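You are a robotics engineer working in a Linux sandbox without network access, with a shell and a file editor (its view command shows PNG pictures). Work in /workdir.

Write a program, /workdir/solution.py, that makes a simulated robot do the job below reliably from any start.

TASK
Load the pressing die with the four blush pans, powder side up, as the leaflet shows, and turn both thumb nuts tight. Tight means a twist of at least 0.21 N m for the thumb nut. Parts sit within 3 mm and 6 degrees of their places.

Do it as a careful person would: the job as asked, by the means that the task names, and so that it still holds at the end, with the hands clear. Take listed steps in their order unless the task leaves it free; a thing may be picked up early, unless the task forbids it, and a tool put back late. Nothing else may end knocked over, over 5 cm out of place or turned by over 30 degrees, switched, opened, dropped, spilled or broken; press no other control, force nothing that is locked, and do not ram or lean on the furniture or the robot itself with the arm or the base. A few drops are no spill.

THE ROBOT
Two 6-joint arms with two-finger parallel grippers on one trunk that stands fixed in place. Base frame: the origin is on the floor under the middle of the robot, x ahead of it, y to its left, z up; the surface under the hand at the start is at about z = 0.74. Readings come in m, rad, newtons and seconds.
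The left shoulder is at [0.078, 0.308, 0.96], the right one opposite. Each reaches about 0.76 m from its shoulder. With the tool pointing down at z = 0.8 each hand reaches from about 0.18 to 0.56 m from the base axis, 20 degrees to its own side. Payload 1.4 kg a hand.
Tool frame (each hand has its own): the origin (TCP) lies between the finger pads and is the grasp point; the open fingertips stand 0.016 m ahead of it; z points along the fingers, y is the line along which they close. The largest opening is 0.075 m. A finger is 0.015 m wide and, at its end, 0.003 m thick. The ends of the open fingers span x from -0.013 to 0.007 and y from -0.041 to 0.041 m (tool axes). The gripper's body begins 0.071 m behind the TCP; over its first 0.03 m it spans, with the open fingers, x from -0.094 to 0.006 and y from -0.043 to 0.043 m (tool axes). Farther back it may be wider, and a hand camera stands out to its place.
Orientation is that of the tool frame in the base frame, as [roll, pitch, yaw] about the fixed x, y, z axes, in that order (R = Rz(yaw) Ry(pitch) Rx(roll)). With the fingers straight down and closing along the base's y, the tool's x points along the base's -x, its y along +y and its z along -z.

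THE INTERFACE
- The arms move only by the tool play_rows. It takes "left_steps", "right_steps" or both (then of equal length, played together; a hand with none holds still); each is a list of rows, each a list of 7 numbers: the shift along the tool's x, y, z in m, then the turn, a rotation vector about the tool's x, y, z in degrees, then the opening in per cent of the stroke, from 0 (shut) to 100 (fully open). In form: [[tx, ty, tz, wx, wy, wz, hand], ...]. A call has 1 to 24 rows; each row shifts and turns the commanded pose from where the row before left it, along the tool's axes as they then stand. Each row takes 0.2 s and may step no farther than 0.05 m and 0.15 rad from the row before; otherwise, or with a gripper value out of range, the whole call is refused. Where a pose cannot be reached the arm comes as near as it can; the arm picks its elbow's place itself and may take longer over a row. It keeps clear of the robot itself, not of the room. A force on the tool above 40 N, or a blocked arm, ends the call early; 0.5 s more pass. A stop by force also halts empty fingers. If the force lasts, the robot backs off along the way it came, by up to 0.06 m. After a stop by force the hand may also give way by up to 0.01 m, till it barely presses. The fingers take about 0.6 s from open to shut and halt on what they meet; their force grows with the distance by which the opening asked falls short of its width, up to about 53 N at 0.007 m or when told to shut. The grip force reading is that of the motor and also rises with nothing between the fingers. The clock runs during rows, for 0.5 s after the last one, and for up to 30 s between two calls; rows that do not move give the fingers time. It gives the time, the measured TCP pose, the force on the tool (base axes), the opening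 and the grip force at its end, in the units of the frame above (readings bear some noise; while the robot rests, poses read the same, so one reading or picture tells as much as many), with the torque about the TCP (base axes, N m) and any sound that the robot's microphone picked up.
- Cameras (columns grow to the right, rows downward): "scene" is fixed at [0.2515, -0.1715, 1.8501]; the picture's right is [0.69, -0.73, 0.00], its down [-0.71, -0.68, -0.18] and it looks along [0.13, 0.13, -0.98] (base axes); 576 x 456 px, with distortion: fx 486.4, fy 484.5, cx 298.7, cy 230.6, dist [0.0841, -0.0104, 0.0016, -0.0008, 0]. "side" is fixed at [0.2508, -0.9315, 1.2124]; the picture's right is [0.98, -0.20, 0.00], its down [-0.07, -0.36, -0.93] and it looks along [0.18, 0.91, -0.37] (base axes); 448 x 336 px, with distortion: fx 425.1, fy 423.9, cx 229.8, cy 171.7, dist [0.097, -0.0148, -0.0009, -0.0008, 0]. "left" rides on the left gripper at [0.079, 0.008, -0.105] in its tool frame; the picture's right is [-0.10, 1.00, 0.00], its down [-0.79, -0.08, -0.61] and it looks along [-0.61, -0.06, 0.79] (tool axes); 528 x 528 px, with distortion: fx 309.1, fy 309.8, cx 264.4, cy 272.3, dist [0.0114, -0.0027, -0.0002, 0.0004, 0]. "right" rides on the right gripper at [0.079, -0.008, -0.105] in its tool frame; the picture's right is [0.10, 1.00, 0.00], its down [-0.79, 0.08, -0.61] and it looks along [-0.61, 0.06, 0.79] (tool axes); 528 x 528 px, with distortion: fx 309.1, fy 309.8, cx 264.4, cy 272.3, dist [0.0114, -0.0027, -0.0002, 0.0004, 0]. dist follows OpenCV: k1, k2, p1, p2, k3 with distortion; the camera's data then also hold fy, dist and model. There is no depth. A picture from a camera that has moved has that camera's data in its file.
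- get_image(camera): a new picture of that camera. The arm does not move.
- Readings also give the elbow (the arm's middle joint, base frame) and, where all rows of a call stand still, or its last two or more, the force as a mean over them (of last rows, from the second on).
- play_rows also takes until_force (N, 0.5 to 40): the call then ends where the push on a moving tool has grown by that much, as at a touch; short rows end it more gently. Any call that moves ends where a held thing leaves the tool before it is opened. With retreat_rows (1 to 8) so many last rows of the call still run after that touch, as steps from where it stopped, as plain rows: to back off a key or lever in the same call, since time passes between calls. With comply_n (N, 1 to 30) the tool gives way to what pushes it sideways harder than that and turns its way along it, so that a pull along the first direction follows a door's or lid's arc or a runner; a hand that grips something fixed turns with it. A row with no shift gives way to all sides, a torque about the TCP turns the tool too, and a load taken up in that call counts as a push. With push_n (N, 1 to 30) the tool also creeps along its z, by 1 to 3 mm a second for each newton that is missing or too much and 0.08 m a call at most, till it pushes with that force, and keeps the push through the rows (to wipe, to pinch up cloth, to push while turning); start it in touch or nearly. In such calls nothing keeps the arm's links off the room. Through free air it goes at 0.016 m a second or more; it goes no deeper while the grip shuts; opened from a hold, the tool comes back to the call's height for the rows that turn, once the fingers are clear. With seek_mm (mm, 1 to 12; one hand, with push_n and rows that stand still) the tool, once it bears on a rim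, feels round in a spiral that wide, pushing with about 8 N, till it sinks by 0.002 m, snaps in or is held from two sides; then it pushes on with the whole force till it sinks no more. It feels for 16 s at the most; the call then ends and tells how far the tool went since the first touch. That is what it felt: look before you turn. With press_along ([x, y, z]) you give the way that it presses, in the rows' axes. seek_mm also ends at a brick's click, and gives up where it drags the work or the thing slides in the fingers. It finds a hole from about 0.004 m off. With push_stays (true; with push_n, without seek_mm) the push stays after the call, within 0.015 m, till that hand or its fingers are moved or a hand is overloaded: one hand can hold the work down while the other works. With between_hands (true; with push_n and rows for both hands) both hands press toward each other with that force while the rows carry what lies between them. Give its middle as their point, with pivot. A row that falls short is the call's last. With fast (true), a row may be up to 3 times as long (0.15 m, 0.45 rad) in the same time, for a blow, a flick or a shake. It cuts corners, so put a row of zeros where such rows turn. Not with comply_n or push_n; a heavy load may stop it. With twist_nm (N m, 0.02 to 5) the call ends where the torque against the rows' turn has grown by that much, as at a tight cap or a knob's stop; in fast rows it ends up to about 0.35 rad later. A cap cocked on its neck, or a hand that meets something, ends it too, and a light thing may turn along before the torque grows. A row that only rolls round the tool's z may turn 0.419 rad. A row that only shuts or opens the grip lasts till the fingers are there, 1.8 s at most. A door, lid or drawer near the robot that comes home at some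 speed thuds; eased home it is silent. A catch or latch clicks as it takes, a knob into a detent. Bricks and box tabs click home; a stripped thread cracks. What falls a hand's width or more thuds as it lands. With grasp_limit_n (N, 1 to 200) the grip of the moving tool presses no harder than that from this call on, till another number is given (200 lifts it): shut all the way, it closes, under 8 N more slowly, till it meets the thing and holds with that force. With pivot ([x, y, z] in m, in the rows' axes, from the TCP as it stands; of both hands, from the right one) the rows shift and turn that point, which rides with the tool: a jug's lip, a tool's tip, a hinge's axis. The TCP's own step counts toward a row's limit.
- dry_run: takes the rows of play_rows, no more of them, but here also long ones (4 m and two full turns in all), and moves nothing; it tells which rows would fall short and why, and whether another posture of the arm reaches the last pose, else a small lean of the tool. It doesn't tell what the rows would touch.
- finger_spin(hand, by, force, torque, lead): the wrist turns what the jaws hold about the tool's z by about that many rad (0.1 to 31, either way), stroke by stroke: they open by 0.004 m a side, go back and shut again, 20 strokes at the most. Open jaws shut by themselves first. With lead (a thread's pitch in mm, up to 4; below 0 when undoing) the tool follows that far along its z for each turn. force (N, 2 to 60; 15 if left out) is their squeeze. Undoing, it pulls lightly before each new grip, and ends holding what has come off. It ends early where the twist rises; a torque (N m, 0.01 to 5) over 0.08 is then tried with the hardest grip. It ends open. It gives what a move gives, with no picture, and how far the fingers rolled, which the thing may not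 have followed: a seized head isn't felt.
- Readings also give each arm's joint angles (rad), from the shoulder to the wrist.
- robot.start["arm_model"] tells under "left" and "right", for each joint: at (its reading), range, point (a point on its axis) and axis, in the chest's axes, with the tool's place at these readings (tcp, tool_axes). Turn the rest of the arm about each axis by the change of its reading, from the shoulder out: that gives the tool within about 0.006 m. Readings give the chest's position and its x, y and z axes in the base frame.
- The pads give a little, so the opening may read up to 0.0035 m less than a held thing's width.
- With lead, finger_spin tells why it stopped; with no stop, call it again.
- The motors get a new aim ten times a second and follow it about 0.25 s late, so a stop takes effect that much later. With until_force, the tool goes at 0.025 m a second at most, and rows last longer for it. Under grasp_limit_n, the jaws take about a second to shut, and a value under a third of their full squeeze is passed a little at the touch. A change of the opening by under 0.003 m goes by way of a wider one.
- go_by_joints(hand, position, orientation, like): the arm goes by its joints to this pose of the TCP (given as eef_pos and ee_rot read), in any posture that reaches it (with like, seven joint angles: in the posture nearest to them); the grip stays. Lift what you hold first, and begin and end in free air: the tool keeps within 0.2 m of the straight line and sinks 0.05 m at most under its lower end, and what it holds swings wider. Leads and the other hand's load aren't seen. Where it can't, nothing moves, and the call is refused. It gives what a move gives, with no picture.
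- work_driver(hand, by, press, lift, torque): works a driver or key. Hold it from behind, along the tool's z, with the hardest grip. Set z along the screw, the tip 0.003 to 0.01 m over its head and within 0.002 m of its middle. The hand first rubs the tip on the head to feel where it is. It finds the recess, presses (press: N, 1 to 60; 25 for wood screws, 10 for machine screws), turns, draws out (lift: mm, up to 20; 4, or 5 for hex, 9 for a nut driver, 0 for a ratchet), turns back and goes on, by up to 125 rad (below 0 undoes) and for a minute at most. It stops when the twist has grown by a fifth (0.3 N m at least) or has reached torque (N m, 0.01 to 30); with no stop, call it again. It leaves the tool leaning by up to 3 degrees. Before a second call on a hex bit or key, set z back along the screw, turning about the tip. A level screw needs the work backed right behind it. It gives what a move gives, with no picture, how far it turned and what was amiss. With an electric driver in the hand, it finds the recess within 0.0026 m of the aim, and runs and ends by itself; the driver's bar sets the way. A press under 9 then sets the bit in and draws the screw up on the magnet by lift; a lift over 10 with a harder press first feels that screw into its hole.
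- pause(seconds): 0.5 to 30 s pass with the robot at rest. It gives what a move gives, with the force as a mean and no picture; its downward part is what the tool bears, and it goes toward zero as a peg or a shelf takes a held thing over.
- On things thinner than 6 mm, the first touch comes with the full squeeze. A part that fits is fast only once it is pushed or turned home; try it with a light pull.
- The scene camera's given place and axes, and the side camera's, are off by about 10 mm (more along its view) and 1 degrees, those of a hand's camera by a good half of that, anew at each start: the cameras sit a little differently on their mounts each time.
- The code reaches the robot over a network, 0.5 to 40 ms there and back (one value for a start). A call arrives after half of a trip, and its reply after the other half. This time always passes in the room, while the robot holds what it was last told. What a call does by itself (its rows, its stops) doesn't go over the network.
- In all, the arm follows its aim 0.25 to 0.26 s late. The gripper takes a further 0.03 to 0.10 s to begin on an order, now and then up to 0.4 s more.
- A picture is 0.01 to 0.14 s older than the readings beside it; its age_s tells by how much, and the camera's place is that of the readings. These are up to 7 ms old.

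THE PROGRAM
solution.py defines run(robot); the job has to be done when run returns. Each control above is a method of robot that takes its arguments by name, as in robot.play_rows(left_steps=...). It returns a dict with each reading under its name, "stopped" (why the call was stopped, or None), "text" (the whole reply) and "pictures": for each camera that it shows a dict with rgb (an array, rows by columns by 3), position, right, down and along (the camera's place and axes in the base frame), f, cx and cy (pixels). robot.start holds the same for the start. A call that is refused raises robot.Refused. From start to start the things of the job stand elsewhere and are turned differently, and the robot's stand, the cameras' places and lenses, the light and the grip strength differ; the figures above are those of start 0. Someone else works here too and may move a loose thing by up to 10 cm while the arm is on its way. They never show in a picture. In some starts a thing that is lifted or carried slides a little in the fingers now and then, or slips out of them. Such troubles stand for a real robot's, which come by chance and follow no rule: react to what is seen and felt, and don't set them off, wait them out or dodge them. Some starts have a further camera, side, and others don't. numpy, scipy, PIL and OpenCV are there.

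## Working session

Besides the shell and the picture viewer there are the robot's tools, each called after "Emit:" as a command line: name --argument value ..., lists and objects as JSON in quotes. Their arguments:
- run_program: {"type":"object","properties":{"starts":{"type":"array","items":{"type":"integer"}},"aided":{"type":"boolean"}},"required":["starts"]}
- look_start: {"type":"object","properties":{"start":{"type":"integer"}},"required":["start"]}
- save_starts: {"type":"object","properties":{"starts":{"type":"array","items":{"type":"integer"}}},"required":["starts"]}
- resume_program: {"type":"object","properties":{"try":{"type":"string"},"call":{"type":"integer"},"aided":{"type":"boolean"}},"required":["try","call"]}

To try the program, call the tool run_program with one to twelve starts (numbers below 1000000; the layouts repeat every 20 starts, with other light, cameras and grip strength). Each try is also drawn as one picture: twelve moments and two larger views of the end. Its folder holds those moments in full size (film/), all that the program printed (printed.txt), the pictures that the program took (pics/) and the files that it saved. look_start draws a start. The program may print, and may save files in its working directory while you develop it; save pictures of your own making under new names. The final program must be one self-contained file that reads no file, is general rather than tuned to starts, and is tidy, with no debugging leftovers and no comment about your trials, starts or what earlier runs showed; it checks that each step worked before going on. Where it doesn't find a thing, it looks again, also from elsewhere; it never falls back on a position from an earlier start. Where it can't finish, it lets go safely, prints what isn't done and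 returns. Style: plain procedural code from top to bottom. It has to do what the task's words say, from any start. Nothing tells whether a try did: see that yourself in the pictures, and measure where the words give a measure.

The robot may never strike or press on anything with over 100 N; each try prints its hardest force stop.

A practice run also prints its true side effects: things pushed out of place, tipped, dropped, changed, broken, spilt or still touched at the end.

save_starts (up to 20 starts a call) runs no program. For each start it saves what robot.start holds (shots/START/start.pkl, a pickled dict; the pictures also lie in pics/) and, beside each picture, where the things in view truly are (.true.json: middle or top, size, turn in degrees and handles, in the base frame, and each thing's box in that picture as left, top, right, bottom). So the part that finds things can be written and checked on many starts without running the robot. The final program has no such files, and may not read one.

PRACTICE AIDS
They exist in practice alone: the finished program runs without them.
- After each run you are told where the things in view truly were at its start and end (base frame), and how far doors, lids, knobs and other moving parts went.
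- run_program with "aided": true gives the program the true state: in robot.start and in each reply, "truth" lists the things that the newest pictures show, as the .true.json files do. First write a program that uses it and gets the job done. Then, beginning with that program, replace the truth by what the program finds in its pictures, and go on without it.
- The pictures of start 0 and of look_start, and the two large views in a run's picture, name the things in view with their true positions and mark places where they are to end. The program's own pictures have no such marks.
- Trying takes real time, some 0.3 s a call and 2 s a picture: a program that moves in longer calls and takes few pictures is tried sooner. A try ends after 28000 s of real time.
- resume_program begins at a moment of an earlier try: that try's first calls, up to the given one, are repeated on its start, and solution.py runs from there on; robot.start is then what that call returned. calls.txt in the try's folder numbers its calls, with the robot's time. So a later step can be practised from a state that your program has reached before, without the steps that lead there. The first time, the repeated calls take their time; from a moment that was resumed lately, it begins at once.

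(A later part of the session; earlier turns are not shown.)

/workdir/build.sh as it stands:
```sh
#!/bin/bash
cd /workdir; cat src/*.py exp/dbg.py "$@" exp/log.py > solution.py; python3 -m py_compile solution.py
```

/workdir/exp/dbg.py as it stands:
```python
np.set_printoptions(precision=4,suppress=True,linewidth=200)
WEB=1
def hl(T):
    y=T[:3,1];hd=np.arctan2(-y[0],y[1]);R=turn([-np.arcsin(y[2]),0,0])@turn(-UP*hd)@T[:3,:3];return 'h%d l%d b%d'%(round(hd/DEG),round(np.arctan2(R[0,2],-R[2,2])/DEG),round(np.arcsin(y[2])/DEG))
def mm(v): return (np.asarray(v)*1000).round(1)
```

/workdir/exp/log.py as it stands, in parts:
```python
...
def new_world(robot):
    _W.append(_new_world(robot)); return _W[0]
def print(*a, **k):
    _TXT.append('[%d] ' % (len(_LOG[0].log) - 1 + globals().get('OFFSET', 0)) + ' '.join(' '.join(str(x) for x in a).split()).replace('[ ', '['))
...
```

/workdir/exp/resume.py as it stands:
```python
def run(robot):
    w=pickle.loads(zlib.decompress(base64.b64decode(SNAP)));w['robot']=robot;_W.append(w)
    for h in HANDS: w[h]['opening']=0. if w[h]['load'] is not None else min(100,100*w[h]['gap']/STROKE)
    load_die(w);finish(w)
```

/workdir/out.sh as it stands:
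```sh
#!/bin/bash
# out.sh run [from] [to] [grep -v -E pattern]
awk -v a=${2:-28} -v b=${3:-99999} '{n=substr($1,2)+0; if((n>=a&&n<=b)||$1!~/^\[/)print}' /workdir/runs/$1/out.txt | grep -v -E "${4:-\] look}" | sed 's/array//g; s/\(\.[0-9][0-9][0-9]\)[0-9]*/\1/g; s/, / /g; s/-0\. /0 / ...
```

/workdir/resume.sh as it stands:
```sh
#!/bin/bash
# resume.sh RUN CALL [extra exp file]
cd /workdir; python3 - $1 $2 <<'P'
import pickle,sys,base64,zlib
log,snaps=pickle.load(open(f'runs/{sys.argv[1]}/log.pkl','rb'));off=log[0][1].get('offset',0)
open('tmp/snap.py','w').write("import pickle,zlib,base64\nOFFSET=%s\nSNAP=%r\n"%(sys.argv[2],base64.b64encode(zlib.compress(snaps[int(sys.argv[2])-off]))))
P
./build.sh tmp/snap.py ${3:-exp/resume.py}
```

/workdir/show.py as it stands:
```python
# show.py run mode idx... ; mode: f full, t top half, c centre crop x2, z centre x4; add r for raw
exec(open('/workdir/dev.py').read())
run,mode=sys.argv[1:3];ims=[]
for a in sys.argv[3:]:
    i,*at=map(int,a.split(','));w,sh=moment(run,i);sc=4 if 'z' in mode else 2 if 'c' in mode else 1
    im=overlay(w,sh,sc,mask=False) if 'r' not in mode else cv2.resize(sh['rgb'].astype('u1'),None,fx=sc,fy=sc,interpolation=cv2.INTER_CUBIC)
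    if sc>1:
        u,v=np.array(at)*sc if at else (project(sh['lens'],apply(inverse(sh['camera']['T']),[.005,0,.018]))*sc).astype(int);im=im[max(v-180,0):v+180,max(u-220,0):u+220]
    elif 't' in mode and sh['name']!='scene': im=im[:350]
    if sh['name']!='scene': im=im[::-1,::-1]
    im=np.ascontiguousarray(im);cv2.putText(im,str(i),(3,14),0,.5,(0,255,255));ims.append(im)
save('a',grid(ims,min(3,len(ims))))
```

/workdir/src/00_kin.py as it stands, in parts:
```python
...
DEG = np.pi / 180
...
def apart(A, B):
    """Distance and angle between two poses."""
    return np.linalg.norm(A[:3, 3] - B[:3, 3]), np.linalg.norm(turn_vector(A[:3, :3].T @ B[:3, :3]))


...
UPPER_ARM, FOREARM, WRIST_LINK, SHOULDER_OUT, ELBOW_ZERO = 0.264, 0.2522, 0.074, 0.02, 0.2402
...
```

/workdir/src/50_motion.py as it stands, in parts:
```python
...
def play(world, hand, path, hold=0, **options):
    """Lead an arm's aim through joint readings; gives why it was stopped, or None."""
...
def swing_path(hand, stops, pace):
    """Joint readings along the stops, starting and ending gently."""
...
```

```bash
cd /workdir && ./out.sh 022_start42 118 9999 '\] look|load off [01]'; echo; ./out.sh 022_start47 180 9999 '\] look|load off [01]| low '; echo;  ./out.sh 022_start44 690 9999 '\] look|load off [01]' | sed 's/\[[0-9]*\] t / /; s/\[[0-9]*\] nut/n/' | tr '\n' ' '; ./out.sh 022_start44 28 690 '\] look|load off [01]| low 0 [01]|line|nut \.|review|gripped|seated|pick'
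```

```text
[120] line [0 -.3 10.7] .01
[122] low 0 1 [2.4 1.2 4.4] lag [2.2 .6 2.2] [0 1 1]
[126] seated? blush pan .6 .89 1.32
[126] pick blush pan right [.751 -.216 .745] h0 l48 b0 cost 8.8
[128] review blush pan 1.16 [750.4 -215.5 745 ] [0 0 1]
[130] review blush pan .32 [747.3 -219.7 745 ] [0 0 1]
[130] search blush pan [.750 -.215 .752 ]
[132] found blush pan 1.49 [751 -218 745] [0 0 1]
[132] pick blush pan right [.752 -.218 .745] h1 l48 b0 cost 9.1
[134] review blush pan 1.07 [750.5 -216.3 745.1] [0 0 1]
[139] gripped gap .0 of 32.0 off [-1.3 -.4 -2.5] [-.54 -.24 .56] 44.9
[142] review blush pan 1.2 [787  -216.6 745.1] [0 0 1]
[143] Not done: 1 x blush pan not in place; 1 x guide plate not in place; 4 x brass punch not in place; 1 x pressure bar not in place; 2 x thrust collar not in place; 2 x thumb nut not in place

[181] unplaced left False
[185] gripped gap 50.3 of 51.5 off [-.1 -.2 .4] [-.63 -.41 1.46] 53.5
[188] load off 3.3 share .71 .715 [-.5 .2 .8 -18.8 1.9 13.3] gap 50.1
[193] line [-.8 1.3 66.1] .01
[195] line [-.2 -.2 66.3] .0
[212] seated? guide plate .7 .91 1.1
[212] pick brass punch right [.733 -.225 .756] h-9 l42 b15 cost 12.3
[216] review brass punch 1.16 [730.6 -224.3 752.5] [0 0 1]
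[216] review brass punch 1.38 [684.4 -289.1 753.5] [0 0 1]
[216] found brass punch 1.22 [735 -226 757] [-.99 .13 .01]
[217] Not done: 4 x brass punch not in place; 1 x pressure bar not in place; 2 x thrust collar not in place; 2 x thumb nut not in place

 .07  .03  .08 n .88 1.4  -.00  -.00  .01  -.02  .02  .05  .06  .02  .03 n .84 1.0  -.00  -.02  -.03  .00  -.03  .02  .05  -.00  -.01 n .89 .6  -.01  .01  -.04  .04  .03  .06  .08  .05  .06  .02 n .82 .1  .01  .07  .05  .04  .04  -.00  .04  -.00  .07  .06  .05 n .89 -.5  -.05  .08  .00  .05  .29  .42 [757] tightened .29 -.5 [765] straddle left h0 l42 b0 36.0 -96.0 n .98 1.6  .04  .04  .01  .07  -.00  .04  .04  .07  .03  .01 n .98 1.2  .03  .10  .07  .02  .04  .02  .07  .02  .05  .05 n .96 .9  .06  .08  .05  .04  .01  -.01  .03  .05  .07  .02 n .96 .4  .06  .03  .04  .00  .08  .06  1.00  .92 [821] tightened .92 .4 [824] straddle right h0 l12 b0 85.0 -55.0 n .8 -.3  .12  .17  .24  .20  .20  .40  .32  .39  .40 [839] tightened .39 -.3 [842] straddle left h0 l36 b0 36.0 -90.0 n .92 .4  .77  .95 [850] tightened .77 .4 [853] straddle right h0 l12 b0 85.0 -55.0 n .84 -.4  .30  .27  .47  .48 [863] tightened .47 -.4 [867] The die is loaded; the nuts held .77 and .47 N m. [72] load off 5.5 share .79 .831 [-2.8 .1 .9 -2.8 5.1 -66.3] gap 30.4
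[94] load off 2.6 share .82 .829 [-.8 .4 -.6 14.1 3.2 -4 ] gap 30.4
[136] low 1 0 [.1 0 4.2] lag [.1 0 2.2] [0 0 1]
[138] low 1 1 [0 .8 4.9] lag [0 .2 2.9] [0 0 2]
[140] low 1 2 [1.5 1.3 5 ] lag [1.4 .6 3.1] [0 0 2]
[142] low 1 3 [1 -.1 5.2] lag [.9 .2 3.3] [-1 0 0]
[144] low 1 4 [2.6 1.2 4.9] lag [2.4 1 2.8] [0 0 2]
[147] low 2 0 [.7 .1 4.2] lag [.7 .1 2.2] [0 0 0]
[149] low 2 1 [.8 .4 4.7] lag [.7 0 2.5] [0 0 3]
[151] low 2 2 [2.3 1.3 5 ] lag [2.3 1 3.3] [-2 -1 0]
[155] low 3 1 [.2 .4 5.6] lag [0 .6 2.6] [0 -2 1]
[157] low 3 2 [1.1 -.1 5.1] lag [.7 .9 2.8] [-1 -1 0]
[159] low 3 3 [2.2 1.4 4.9] lag [2.1 1.1 2.4] [-3 0 0]
[161] low 3 4 [1.8 1.8 4.8] lag [1.8 1.7 3.1] [-1 -1 2]
[170] low 4 0 [-.9 -1.2 4.2] lag [-.8 -1.2 2.2] [-2 0 2]
[172] low 4 1 [-.3 -.2 4.9] lag [-.4 -.6 2.9] [-1 0 1]
[174] low 4 2 [1.9 -1.8 4.5] lag [1.3 -.5 2.7] [-1 0 4]
[180] search blush pan [.502 -.395 .752 ]
[182] found blush pan 1.63 [501 -397 745] [0 0 1]
[194] load off 2.6 share .98 1.0 [.1 -.1 -1.2 -13.6 -23.8 2.6] gap 30.7
[218] load off 7.4 share .72 .429 [-.3 .5 -.2 -.3 -.8 -.3] gap 49.6
[221] load off 7.0 share .64 .613 [-2.1 -.5 .3 -1.3 8.1 -3.9] gap 49.6
[239] low 0 2 [.3 1.3 2.3] lag [-.6 1.5 2.9] [0 0 1]
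[241] low 0 3 [0 3 2.3] lag [0 1 2.8] [-1 1 0]
[243] low 0 4 [.1 3.3 2.4] lag [0 3.1 2.8] [-2 -2 0]
[250] low 1 0 [.4 -.9 57.8] lag [.5 -.9 .2] [0 0 -2]
[251] low 1 0 [.7 -1 53.8] lag [.8 -1 .1] [0 1 -3]
[252] low 1 0 [.1 .5 45.1] lag [.2 .5 -1.6] [-3 0 -3]
[253] low 1 0 [.1 .5 38.9] lag [.1 .4 .8] [-1 0 -2]
[254] low 1 0 [.5 .1 32.9] lag [.5 .1 1.1] [0 0 -3]
[255] low 1 0 [.1 .3 26.9] lag [.2 .2 1 ] [0 0 -4]
[256] low 1 0 [0 .6 20.4] lag [.1 .6 .5] [-2 0 -2]
[257] low 1 0 [.1 .6 13.6] lag [.2 .6 .3] [-1 0 -2]
[258] low 1 0 [0 1.4 8.4] lag [.1 1.4 1.8] [0 1 -2]
[259] low 1 0 [0 .9 3 ] lag [.1 .9 1.6] [1 -1 1]
[261] low 1 1 [.1 2.4 2.2] lag [-.2 1.5 3.7] [-3 -1 1]
[263] low 1 2 [.4 3.1 2.4] lag [.2 3.2 3.4] [-1 -1 1]
[265] low 1 3 [.2 3.4 2.2] lag [.3 3.2 3.1] [0 -1 -1]
[267] low 1 4 [.1 3 2.3] lag [.4 2.4 2.7] [-2 -1 -1]
[270] low 2 0 [-.2 .1 57.6] lag [-.1 .1 -.1] [1 1 -3]
[271] low 2 0 [0 .5 54.9] lag [.1 .5 1.3] [0 0 -3]
[273] low 2 1 [-.8 -.1 51.5] lag [0 .5 3 ] [-1 -1 -2]
[274] low 2 0 [-.3 1.2 47 ] lag [-.4 1.2 -1.4] [2 0 -4]
[275] low 2 0 [.1 .5 41.5] lag [0 .5 1.7] [1 1 -3]
[276] low 2 0 [-.2 .8 36.4] lag [-.2 .8 2.1] [-1 0 -2]
[277] low 2 0 [-.2 .7 30.1] lag [-.2 .7 .8] [-2 0 -3]
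[278] low 2 0 [0 .5 24.5] lag [.1 .5 1.4] [-1 -1 -1]
[279] low 2 0 [0 .9 18.3] lag [0 1 .9] [0 0 -2]
[280] low 2 0 [.2 1.1 12.2] lag [.2 1.2 1 ] [-1 0 -2]
[281] low 2 0 [.4 1.1 4.4] lag [.4 1.2 -.7] [-1 -1 -2]
[283] low 2 1 [.5 2.9 1.9] lag [.2 1.3 3.5] [-1 -1 2]
[377] load off 2.0 share .91 .911 [-.5 -.1 -.2 .6 32.4 -.2] gap 32.5
[399] load off 4.0 share .97 .978 [-4.2 -1.3 3 -18.4 13 8.1] gap 31.3
[411] low 0 2 [2.8 1.1 31.5] lag [2.3 .9 3 ] [-1 -1 -2]
[415] low 1 1 [1 .3 31.6] lag [.9 -.3 3.7] [0 0 2]
[417] load off 2.4 share .99 .990 [-.1 -.2 -.3 -14.7 17.4 9.4] gap 31.3
[417] low 1 2 [2.8 -.7 31.8] lag [2 .2 3.2] [1 1 1]
[423] low 2 1 [1.5 .2 31.7] lag [1.2 .2 3.5] [0 0 2]
[425] load off 2.8 share .90 .939 [.1 -.2 -.4 -15.9 18.8 10.8] gap 31.3
[425] low 2 2 [2.1 -.4 32.1] lag [2.4 .1 3.2] [-1 0 1]
[427] load off 3.0 share .91 .830 [-.3 -.3 -.3 -17.5 18.5 13.3] gap 31.3
[427] low 2 3 [1.5 2.4 32.3] lag [1.8 1.9 2.9] [0 -1 1]
[437] low 3 1 [1.7 -.8 32.4] lag [1.4 -.1 3.9] [0 1 -1]
[438] low 3 0 [.2 1.5 31.4] lag [.2 1.5 2 ] [0 0 -1]
[439] low 3 0 [-.1 2.3 29 ] lag [-.1 2.4 1.7] [0 0 -2]
[440] low 3 0 [-.2 1.4 25.9] lag [-.1 1.4 1 ] [-1 0 -1]
[441] low 3 0 [-.1 .7 20.3] lag [-.1 .6 1.5] [0 2 -1]
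[442] low 3 0 [-.2 1 13.7] lag [-.1 1 .4] [-1 0 -2]
[443] low 3 0 [.4 .7 7.8] lag [.4 .7 1.2] [-1 -1 -2]
[445] low 3 1 [-.5 1.2 3.1] lag [.8 1 2.3] [0 0 -2]
[446] low 3 0 [-.6 1.8 1.8] lag [-.5 1.8 1.7] [1 0 -1]
[448] low 3 1 [-.6 1.9 1.2] lag [-.6 1.9 2.7] [-2 -1 -2]
[456] found thrust collar .99 [324 1 745] [0 0 1]
[495] load off 4.4 share .71 .707 [-.7 -.7 -2.2 -35.9 3.6 -22.3] gap 18.3
[531] unplaced left False
[533] nut .83 7.6
[533] straddle left h0 l48 b0 42.0 -96.0
[537] nut .98 7.4
[542] nut .99 6.9
[547] nut .99 6.4
[552] nut .98 6.0
[557] nut .99 5.5
[562] nut .99 5.0
[567] nut .99 4.5
[572] nut 1.0 4.1
[577] nut .98 3.6
[582] nut .98 3.1
[587] nut .97 2.6
[592] nut .99 2.1
[597] nut 1.0 1.8
[622] nut .82 7.5
[622] straddle right h0 l12 b0 79.0 -60.999
[626] nut .74 7.9
[631] nut .77 6.1
[636] nut .76 5.3
[641] nut .82 4.9
[646] nut .7 4.3
[651] nut .78 4.0
[656] nut .77 3.4
[661] nut .86 3.0
[666] nut .85 2.5
[671] nut .84 2.1
[676] nut .86 1.8
[678] straddle right h0 l12 b0 88.0 -51.999
[682] nut .86 1.8
[684] t .05
[685] t .05
[686] t .05
[687] t .02
[688] t .03
[689] t .02
[690] t .07
```

```bash
cd /workdir && cat > exp/e_far.py <<'P'
def run(robot):
    w=new_world(robot);h='right';arm=w[h]
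    def q_for(sp,z=0.0):
        bend=2*np.arccos(1-sp/(UPPER_ARM+FOREARM));a=80*DEG+z-bend/2
        return np.array([0.1,a,bend+ELBOW_ZERO,130*DEG-a-bend-ELBOW_ZERO,np.pi/2,0])
    play(w,h,swing_path(h,[arm['q'],q_for(0.02,-0.05)],0.04),hold=2)
    for sp in (0.006,0.003,0.0015,0.0005,0.0001):
        play(w,h,[q_for(s,-0.05*(s-sp)/0.02) for s in np.linspace(0.02,sp,9)[1:]])
        print(sp,mm((arm['read']-arm['aim'])[:3,3]),mm(apart(arm['read'],arm['aim'])[1]),mm(np.array(w['reply']['right_joint angles'])[[1,3,4]]-q_for(sp)[1:4]),arm['force'],w['reply']['clock'])
        play(w,h,[q_for(s,-0.05*(s-sp)/0.02) for s in np.linspace(sp,0.02,6)[1:]])
        print(' back',mm((arm['read']-arm['aim'])[:3,3]),mm(np.array(w['reply']['right_joint angles'])[[1,3,4]]-q_for(0.02,-0.05*(0.02-sp)/0.02)[1:4]))
P
./build.sh exp/e_far.py
```

```text
(no output)
```

Emit:
resume_program --try "022_start42" --call 2

```text
start 42: the program ran to its end; ended at 7 s after 0 calls; force stops 0; side effects: none; picture: runs/023_start42/film.png
truly, at the start (base frame, m): nest plate middle [0.55, 0.352, 0.763], turned 0.0 degrees; guide plate middle [0.55, 0.268, 0.767], turned 0.0 degrees; pressure bar middle [0.65, 0.09, 0.766], turned -90.0 degrees; blush pan middle [0.752, -0.215, 0.745], turned 113.0 degrees; brass punch middle [0.65, -0.207, 0.765], turned -180.0 degrees; blush pan middle [0.346, 0.041, 0.745], turned 113.0 degrees; brass punch middle [0.433, -0.196, 0.765], turned -147.0 degrees; blush pan middle [0.312, -0.043, 0.745], turned -14.0 degrees; brass punch middle [0.425, -0.089, 0.765], turned -112.0 degrees; blush pan middle [0.612, -0.103, 0.757], turned 45.0 degrees; brass punch middle [0.515, -0.246, 0.756], turned 1.0 degrees; thrust collar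 middle [0.238, 0.024, 0.745], turned -7.0 degrees; thrust collar middle [0.33, 0.14, 0.745], turned 43.0 degrees; thumb nut middle [0.414, 0.031, 0.76], turned 58.0 degrees; thumb nut middle [0.375, 0.268, 0.748], turned -169.0 degrees; die base middle [0.545, 0.09, 0.797], turned -90.0 degrees
truly, at the end (base frame, m): nest plate middle [0.55, 0.352, 0.763], turned 0.0 degrees; guide plate middle [0.55, 0.268, 0.767], turned 0.0 degrees; pressure bar middle [0.65, 0.09, 0.766], turned -90.0 degrees; blush pan middle [0.752, -0.215, 0.745], turned 113.0 degrees; brass punch middle [0.65, -0.207, 0.765], turned -180.0 degrees; blush pan middle [0.346, 0.041, 0.745], turned 113.0 degrees; brass punch middle [0.433, -0.196, 0.765], turned -147.0 degrees; blush pan middle [0.312, -0.043, 0.745], turned -14.0 degrees; brass punch middle [0.425, -0.089, 0.765], turned -112.0 degrees; blush pan middle [0.612, -0.103, 0.757], turned 45.0 degrees; brass punch middle [0.515, -0.246, 0.756], turned 1.0 degrees; thrust collar middle [0.238, 0.024, 0.745], turned -7.0 degrees; thrust collar middle [0.33, 0.14, 0.745], turned 43.0 degrees; thumb nut middle [0.414, 0.031, 0.76], turned 58.0 degrees; thumb nut middle [0.375, 0.268, 0.748], turned -169.0 degrees; pink face cloth middle [0.256, -0.615, 0.761], its own corners [[0.233, -0.526, 0.743], [0.288, -0.619, 0.743], [0.258, -0.723, 0.743], [0.162, -0.572, 0.743]], 33% lying open
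^^^
  File "solution.py", line 448, in new_world
    world["cameras"]["scene"] = add_body(world, "camera", stated_pose(start["pictures"]["scene"]), [0.012, 0.012, 0.025] + [0.018] * 3)
                                                                      ~~~~~~~~~~~~~~~~~^^^^^^^^^
KeyError: 'scene'
 cpu 0
```

```bash
cd /workdir && cat runs/023*/out.txt; python3 show.py 022_start42 t 128 130 136
```

```text
Traceback (most recent call last):
  File "solution.py", line 2057, in run
    _run(r)
    ~~~~^^^
  File "solution.py", line 2019, in run
    w=new_world(robot);h='right';arm=w[h]
  File "solution.py", line 2051, in new_world
    _W.append(_new_world(robot)); return _W[0]
              ~~~~~~~~~~^^^^^^^
  File "solution.py", line 448, in new_world
    world["cameras"]["scene"] = add_body(world, "camera", stated_pose(start["pictures"]["scene"]), [0.012, 0.012, 0.025] + [0.018] * 3)
                                                                      ~~~~~~~~~~~~~~~~~^^^^^^^^^
KeyError: 'scene'
```

View /workdir/tmp/a.png

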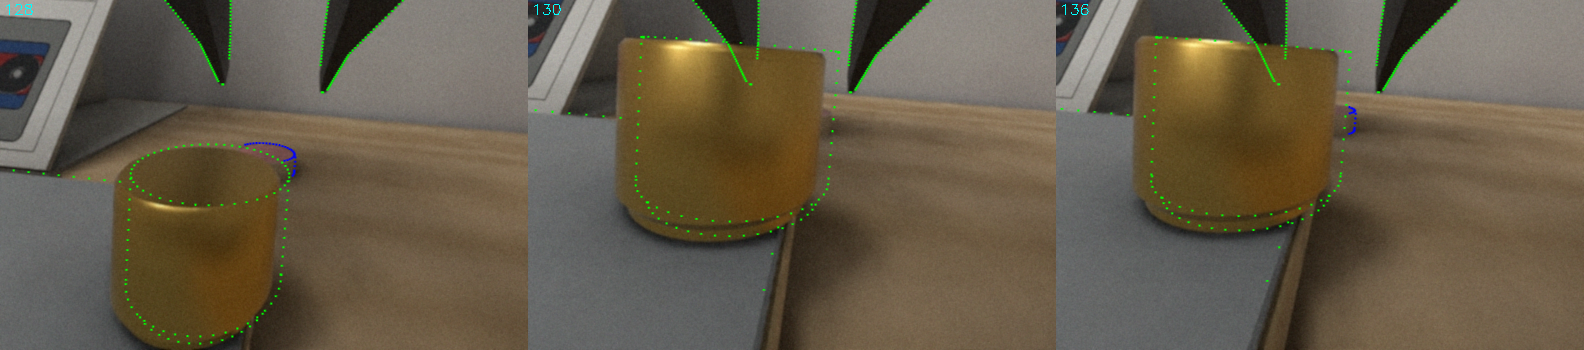

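```bash
cd /workdir && sed -i "s/w=new_world(robot);/w=pickle.loads(zlib.decompress(base64.b64decode(SNAP)));w['robot']=robot;/" exp/e_far.py && head -4 runs/022_start42/calls.txt && ./resume.sh 022_start42 3 exp/e_far.py
```

```text
1 3.6 s play_rows
2 7.4 s play_rows
3 7.4 s get_image
4 20.1 s play_rows
```

Emit:
resume_program --try "022_start42" --call 3

```text
start 42: the program ran to its end; ended at 31 s after 11 calls; force stops 0; side effects: none; picture: runs/024_start42/film.png
truly, at the start (base frame, m): nest plate middle [0.55, 0.352, 0.763], turned 0.0 degrees; guide plate middle [0.55, 0.268, 0.767], turned 0.0 degrees; pressure bar middle [0.65, 0.09, 0.766], turned -90.0 degrees; blush pan middle [0.752, -0.215, 0.745], turned 113.0 degrees; brass punch middle [0.65, -0.207, 0.765], turned -180.0 degrees; blush pan middle [0.346, 0.041, 0.745], turned 113.0 degrees; brass punch middle [0.433, -0.196, 0.765], turned -147.0 degrees; blush pan middle [0.312, -0.043, 0.745], turned -14.0 degrees; brass punch middle [0.425, -0.089, 0.765], turned -112.0 degrees; blush pan middle [0.612, -0.103, 0.757], turned 45.0 degrees; brass punch middle [0.515, -0.246, 0.756], turned 1.0 degrees; thrust collar middle [0.238, 0.024, 0.745], turned -7.0 degrees; thrust collar middle [0.33, 0.14, 0.745], turned 43.0 degrees; thumb nut middle [0.414, 0.031, 0.76], turned 58.0 degrees; thumb nut middle [0.375, 0.268, 0.748], turned -169.0 degrees; die base middle [0.545, 0.09, 0.797], turned -90.0 degrees
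truly, at the end (base frame, m): nest plate middle [0.55, 0.352, 0.763], turned 0.0 degrees; guide plate middle [0.55, 0.268, 0.767], turned 0.0 degrees; pressure bar middle [0.65, 0.09, 0.766], turned -90.0 degrees; blush pan middle [0.752, -0.215, 0.745], turned 113.0 degrees; brass punch middle [0.65, -0.207, 0.765], turned -180.0 degrees; blush pan middle [0.346, 0.041, 0.745], turned 113.0 degrees; brass punch middle [0.433, -0.196, 0.765], turned -147.0 degrees; blush pan middle [0.312, -0.043, 0.745], turned -14.0 degrees; brass punch middle [0.425, -0.089, 0.765], turned -112.0 degrees; blush pan middle [0.612, -0.103, 0.757], turned 45.0 degrees; brass punch middle [0.515, -0.246, 0.756], turned 1.0 degrees; thrust collar middle [0.238, 0.024, 0.745], turned -7.0 degrees; thrust collar middle [0.33, 0.14, 0.745], turned 43.0 degrees; thumb nut middle [0.414, 0.031, 0.76], turned 58.0 degrees; thumb nut middle [0.375, 0.268, 0.748], turned -169.0 degrees; black sock tray middle [0.485, -0.375, 0.757], turned -90.0 degrees
[14] back [-2.2 0. -4.7] [9.8 -11.8 21.1] cpu 0
```

```bash
cd /workdir && cat runs/024*/out.txt; cat src/20_shapes.py | sed -n 1,60p
```

```text
[5] 0.006 [1.5 0.6 2.2] 3.9 [11.4 -28.4 14.2] [-3.1 -0.9 0. ] 14.5
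[6] back [-0.4 0.3 -2.5] [9. -13.8 12.8]
[7] 0.003 [1.4 0.6 1.2] 5.3 [10.6 -20.9 6.4] [-4.1 -0.7 -0.8] 18.1
[8] back [1. 0.4 1. ] [9.5 -20.8 12.3]
[9] 0.0015 [3.6 0.8 5.9] 17.4 [31. -74.7 26.8] [-1.1 0. 0.6] 21.8
[10] back [-1.9 0.7 -6.5] [18.3 -23.8 28.6]
[11] 0.0005 [2.4 0.9 4.3] 14.5 [3.8 -14.2 -3.4] [-1.3 0.4 -0.4] 25.4
[12] back [-3.4 -0.2 -6.4] [15.8 -21.8 34.1]
[13] 0.0001 [-2.1 0. -8.2] 15.7 [0.4 24.4 -6.8] [-1.4 0.3 0. ] 29.2
[14] back [-2.2 0. -4.7] [9.8 -11.8 21.1]

# ---------------------------------------------------------------- shapes

def slab(half, z, corner=0.001, at=(0.0, 0.0), holes=(), rims=(1.0, 1.0), gap=0.003):
    """A plate with round corners and holes, with sample points along its lower and upper rim."""
    inner = np.array(half) - corner
    points, normals, lengths = [], [], []
    for k in range(4):
        out, across = np.round([np.cos(k * np.pi / 2), np.sin(k * np.pi / 2)]), np.round([-np.sin(k * np.pi / 2), np.cos(k * np.pi / 2)])
        length = 2 * inner[1 - k % 2]
        count = int(round(length / gap))
        for i in range(count):
            points.append(out * half + across * length * ((i + 0.5) / count - 0.5))
            normals.append(out)
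            lengths.append(length / count)
        count = 0 if corner < 0.0035 else 4 if corner < 0.009 else 12
        for a in (k + (np.arange(count) + 0.5) / max(count, 1)) * np.pi / 2:
            normals.append(np.array([np.cos(a), np.sin(a)]))
            points.append((out + across) * inner + corner * normals[-1])
            lengths.append(corner * np.pi / 2 / count)
    for x, y, r in holes:
        count = 20 if r < 0.008 else 40
        for a in np.arange(count) * 2 * np.pi / count:
            normals.append(-np.array([np.cos(a), np.sin(a)]))
            points.append([x, y] - r * normals[-1])
            lengths.append(2 * np.pi * r / count)
    points, normals, lengths = np.array(points) + at, np.array(normals), np.array(lengths)[:, None]
    ones = np.ones_like(lengths)
    rim = [np.hstack([points, height * ones, normals[:, ::-1] * [-1, 1] * lengths, 0 * ones, weight * ones])
           for height, weight in zip(z, rims) if weight > 0]
    return {"half": np.array(half), "z": z, "corner": corner, "at": np.array(at), "holes": holes,
            "rim": np.vstack(rim) if rim else np.zeros((0, 7))}


def disc(radius, z, at=(0.0, 0.0), bore=0.0, rims=(1.0, 1.0)):
    return slab((radius, radius), z, radius, at, [(0.0, 0.0, bore)] if bore else [], rims)


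def outside_flat(solid, xy, holes=True):
    """Distance from a solid's outline, below zero within it."""
    xy = xy - solid["at"]
    d = np.abs(xy) - (solid["half"] - solid["corner"])
    d = np.hypot(np.maximum(d[..., 0], 0), np.maximum(d[..., 1], 0)) + np.minimum(np.maximum(d[..., 0], d[..., 1]), 0) - solid["corner"]
    for x, y, r in solid["holes"] if holes else ():
        d = np.maximum(d, r - np.hypot(xy[..., 0] - x, xy[..., 1] - y))
    return d


def outside(solid, points):
    flat = outside_flat(solid, points[..., :2])
    tall = np.maximum(solid["z"][0] - points[..., 2], points[..., 2] - solid["z"][1])
    return np.hypot(np.maximum(flat, 0), np.maximum(tall, 0)) + np.minimum(np.maximum(flat, tall), 0)


def hidden_by(solid, points, eye, grow):
    """Which points a solid, grown by so much, hides from the eye."""
    low = np.append(solid["at"] - solid["half"], solid["z"][0]) - grow
    high = np.append(solid["at"] + solid["half"], solid["z"][1]) + grow
    hidden = np.zeros(len(points), bool)
    if high[2] <= low[2]:
```

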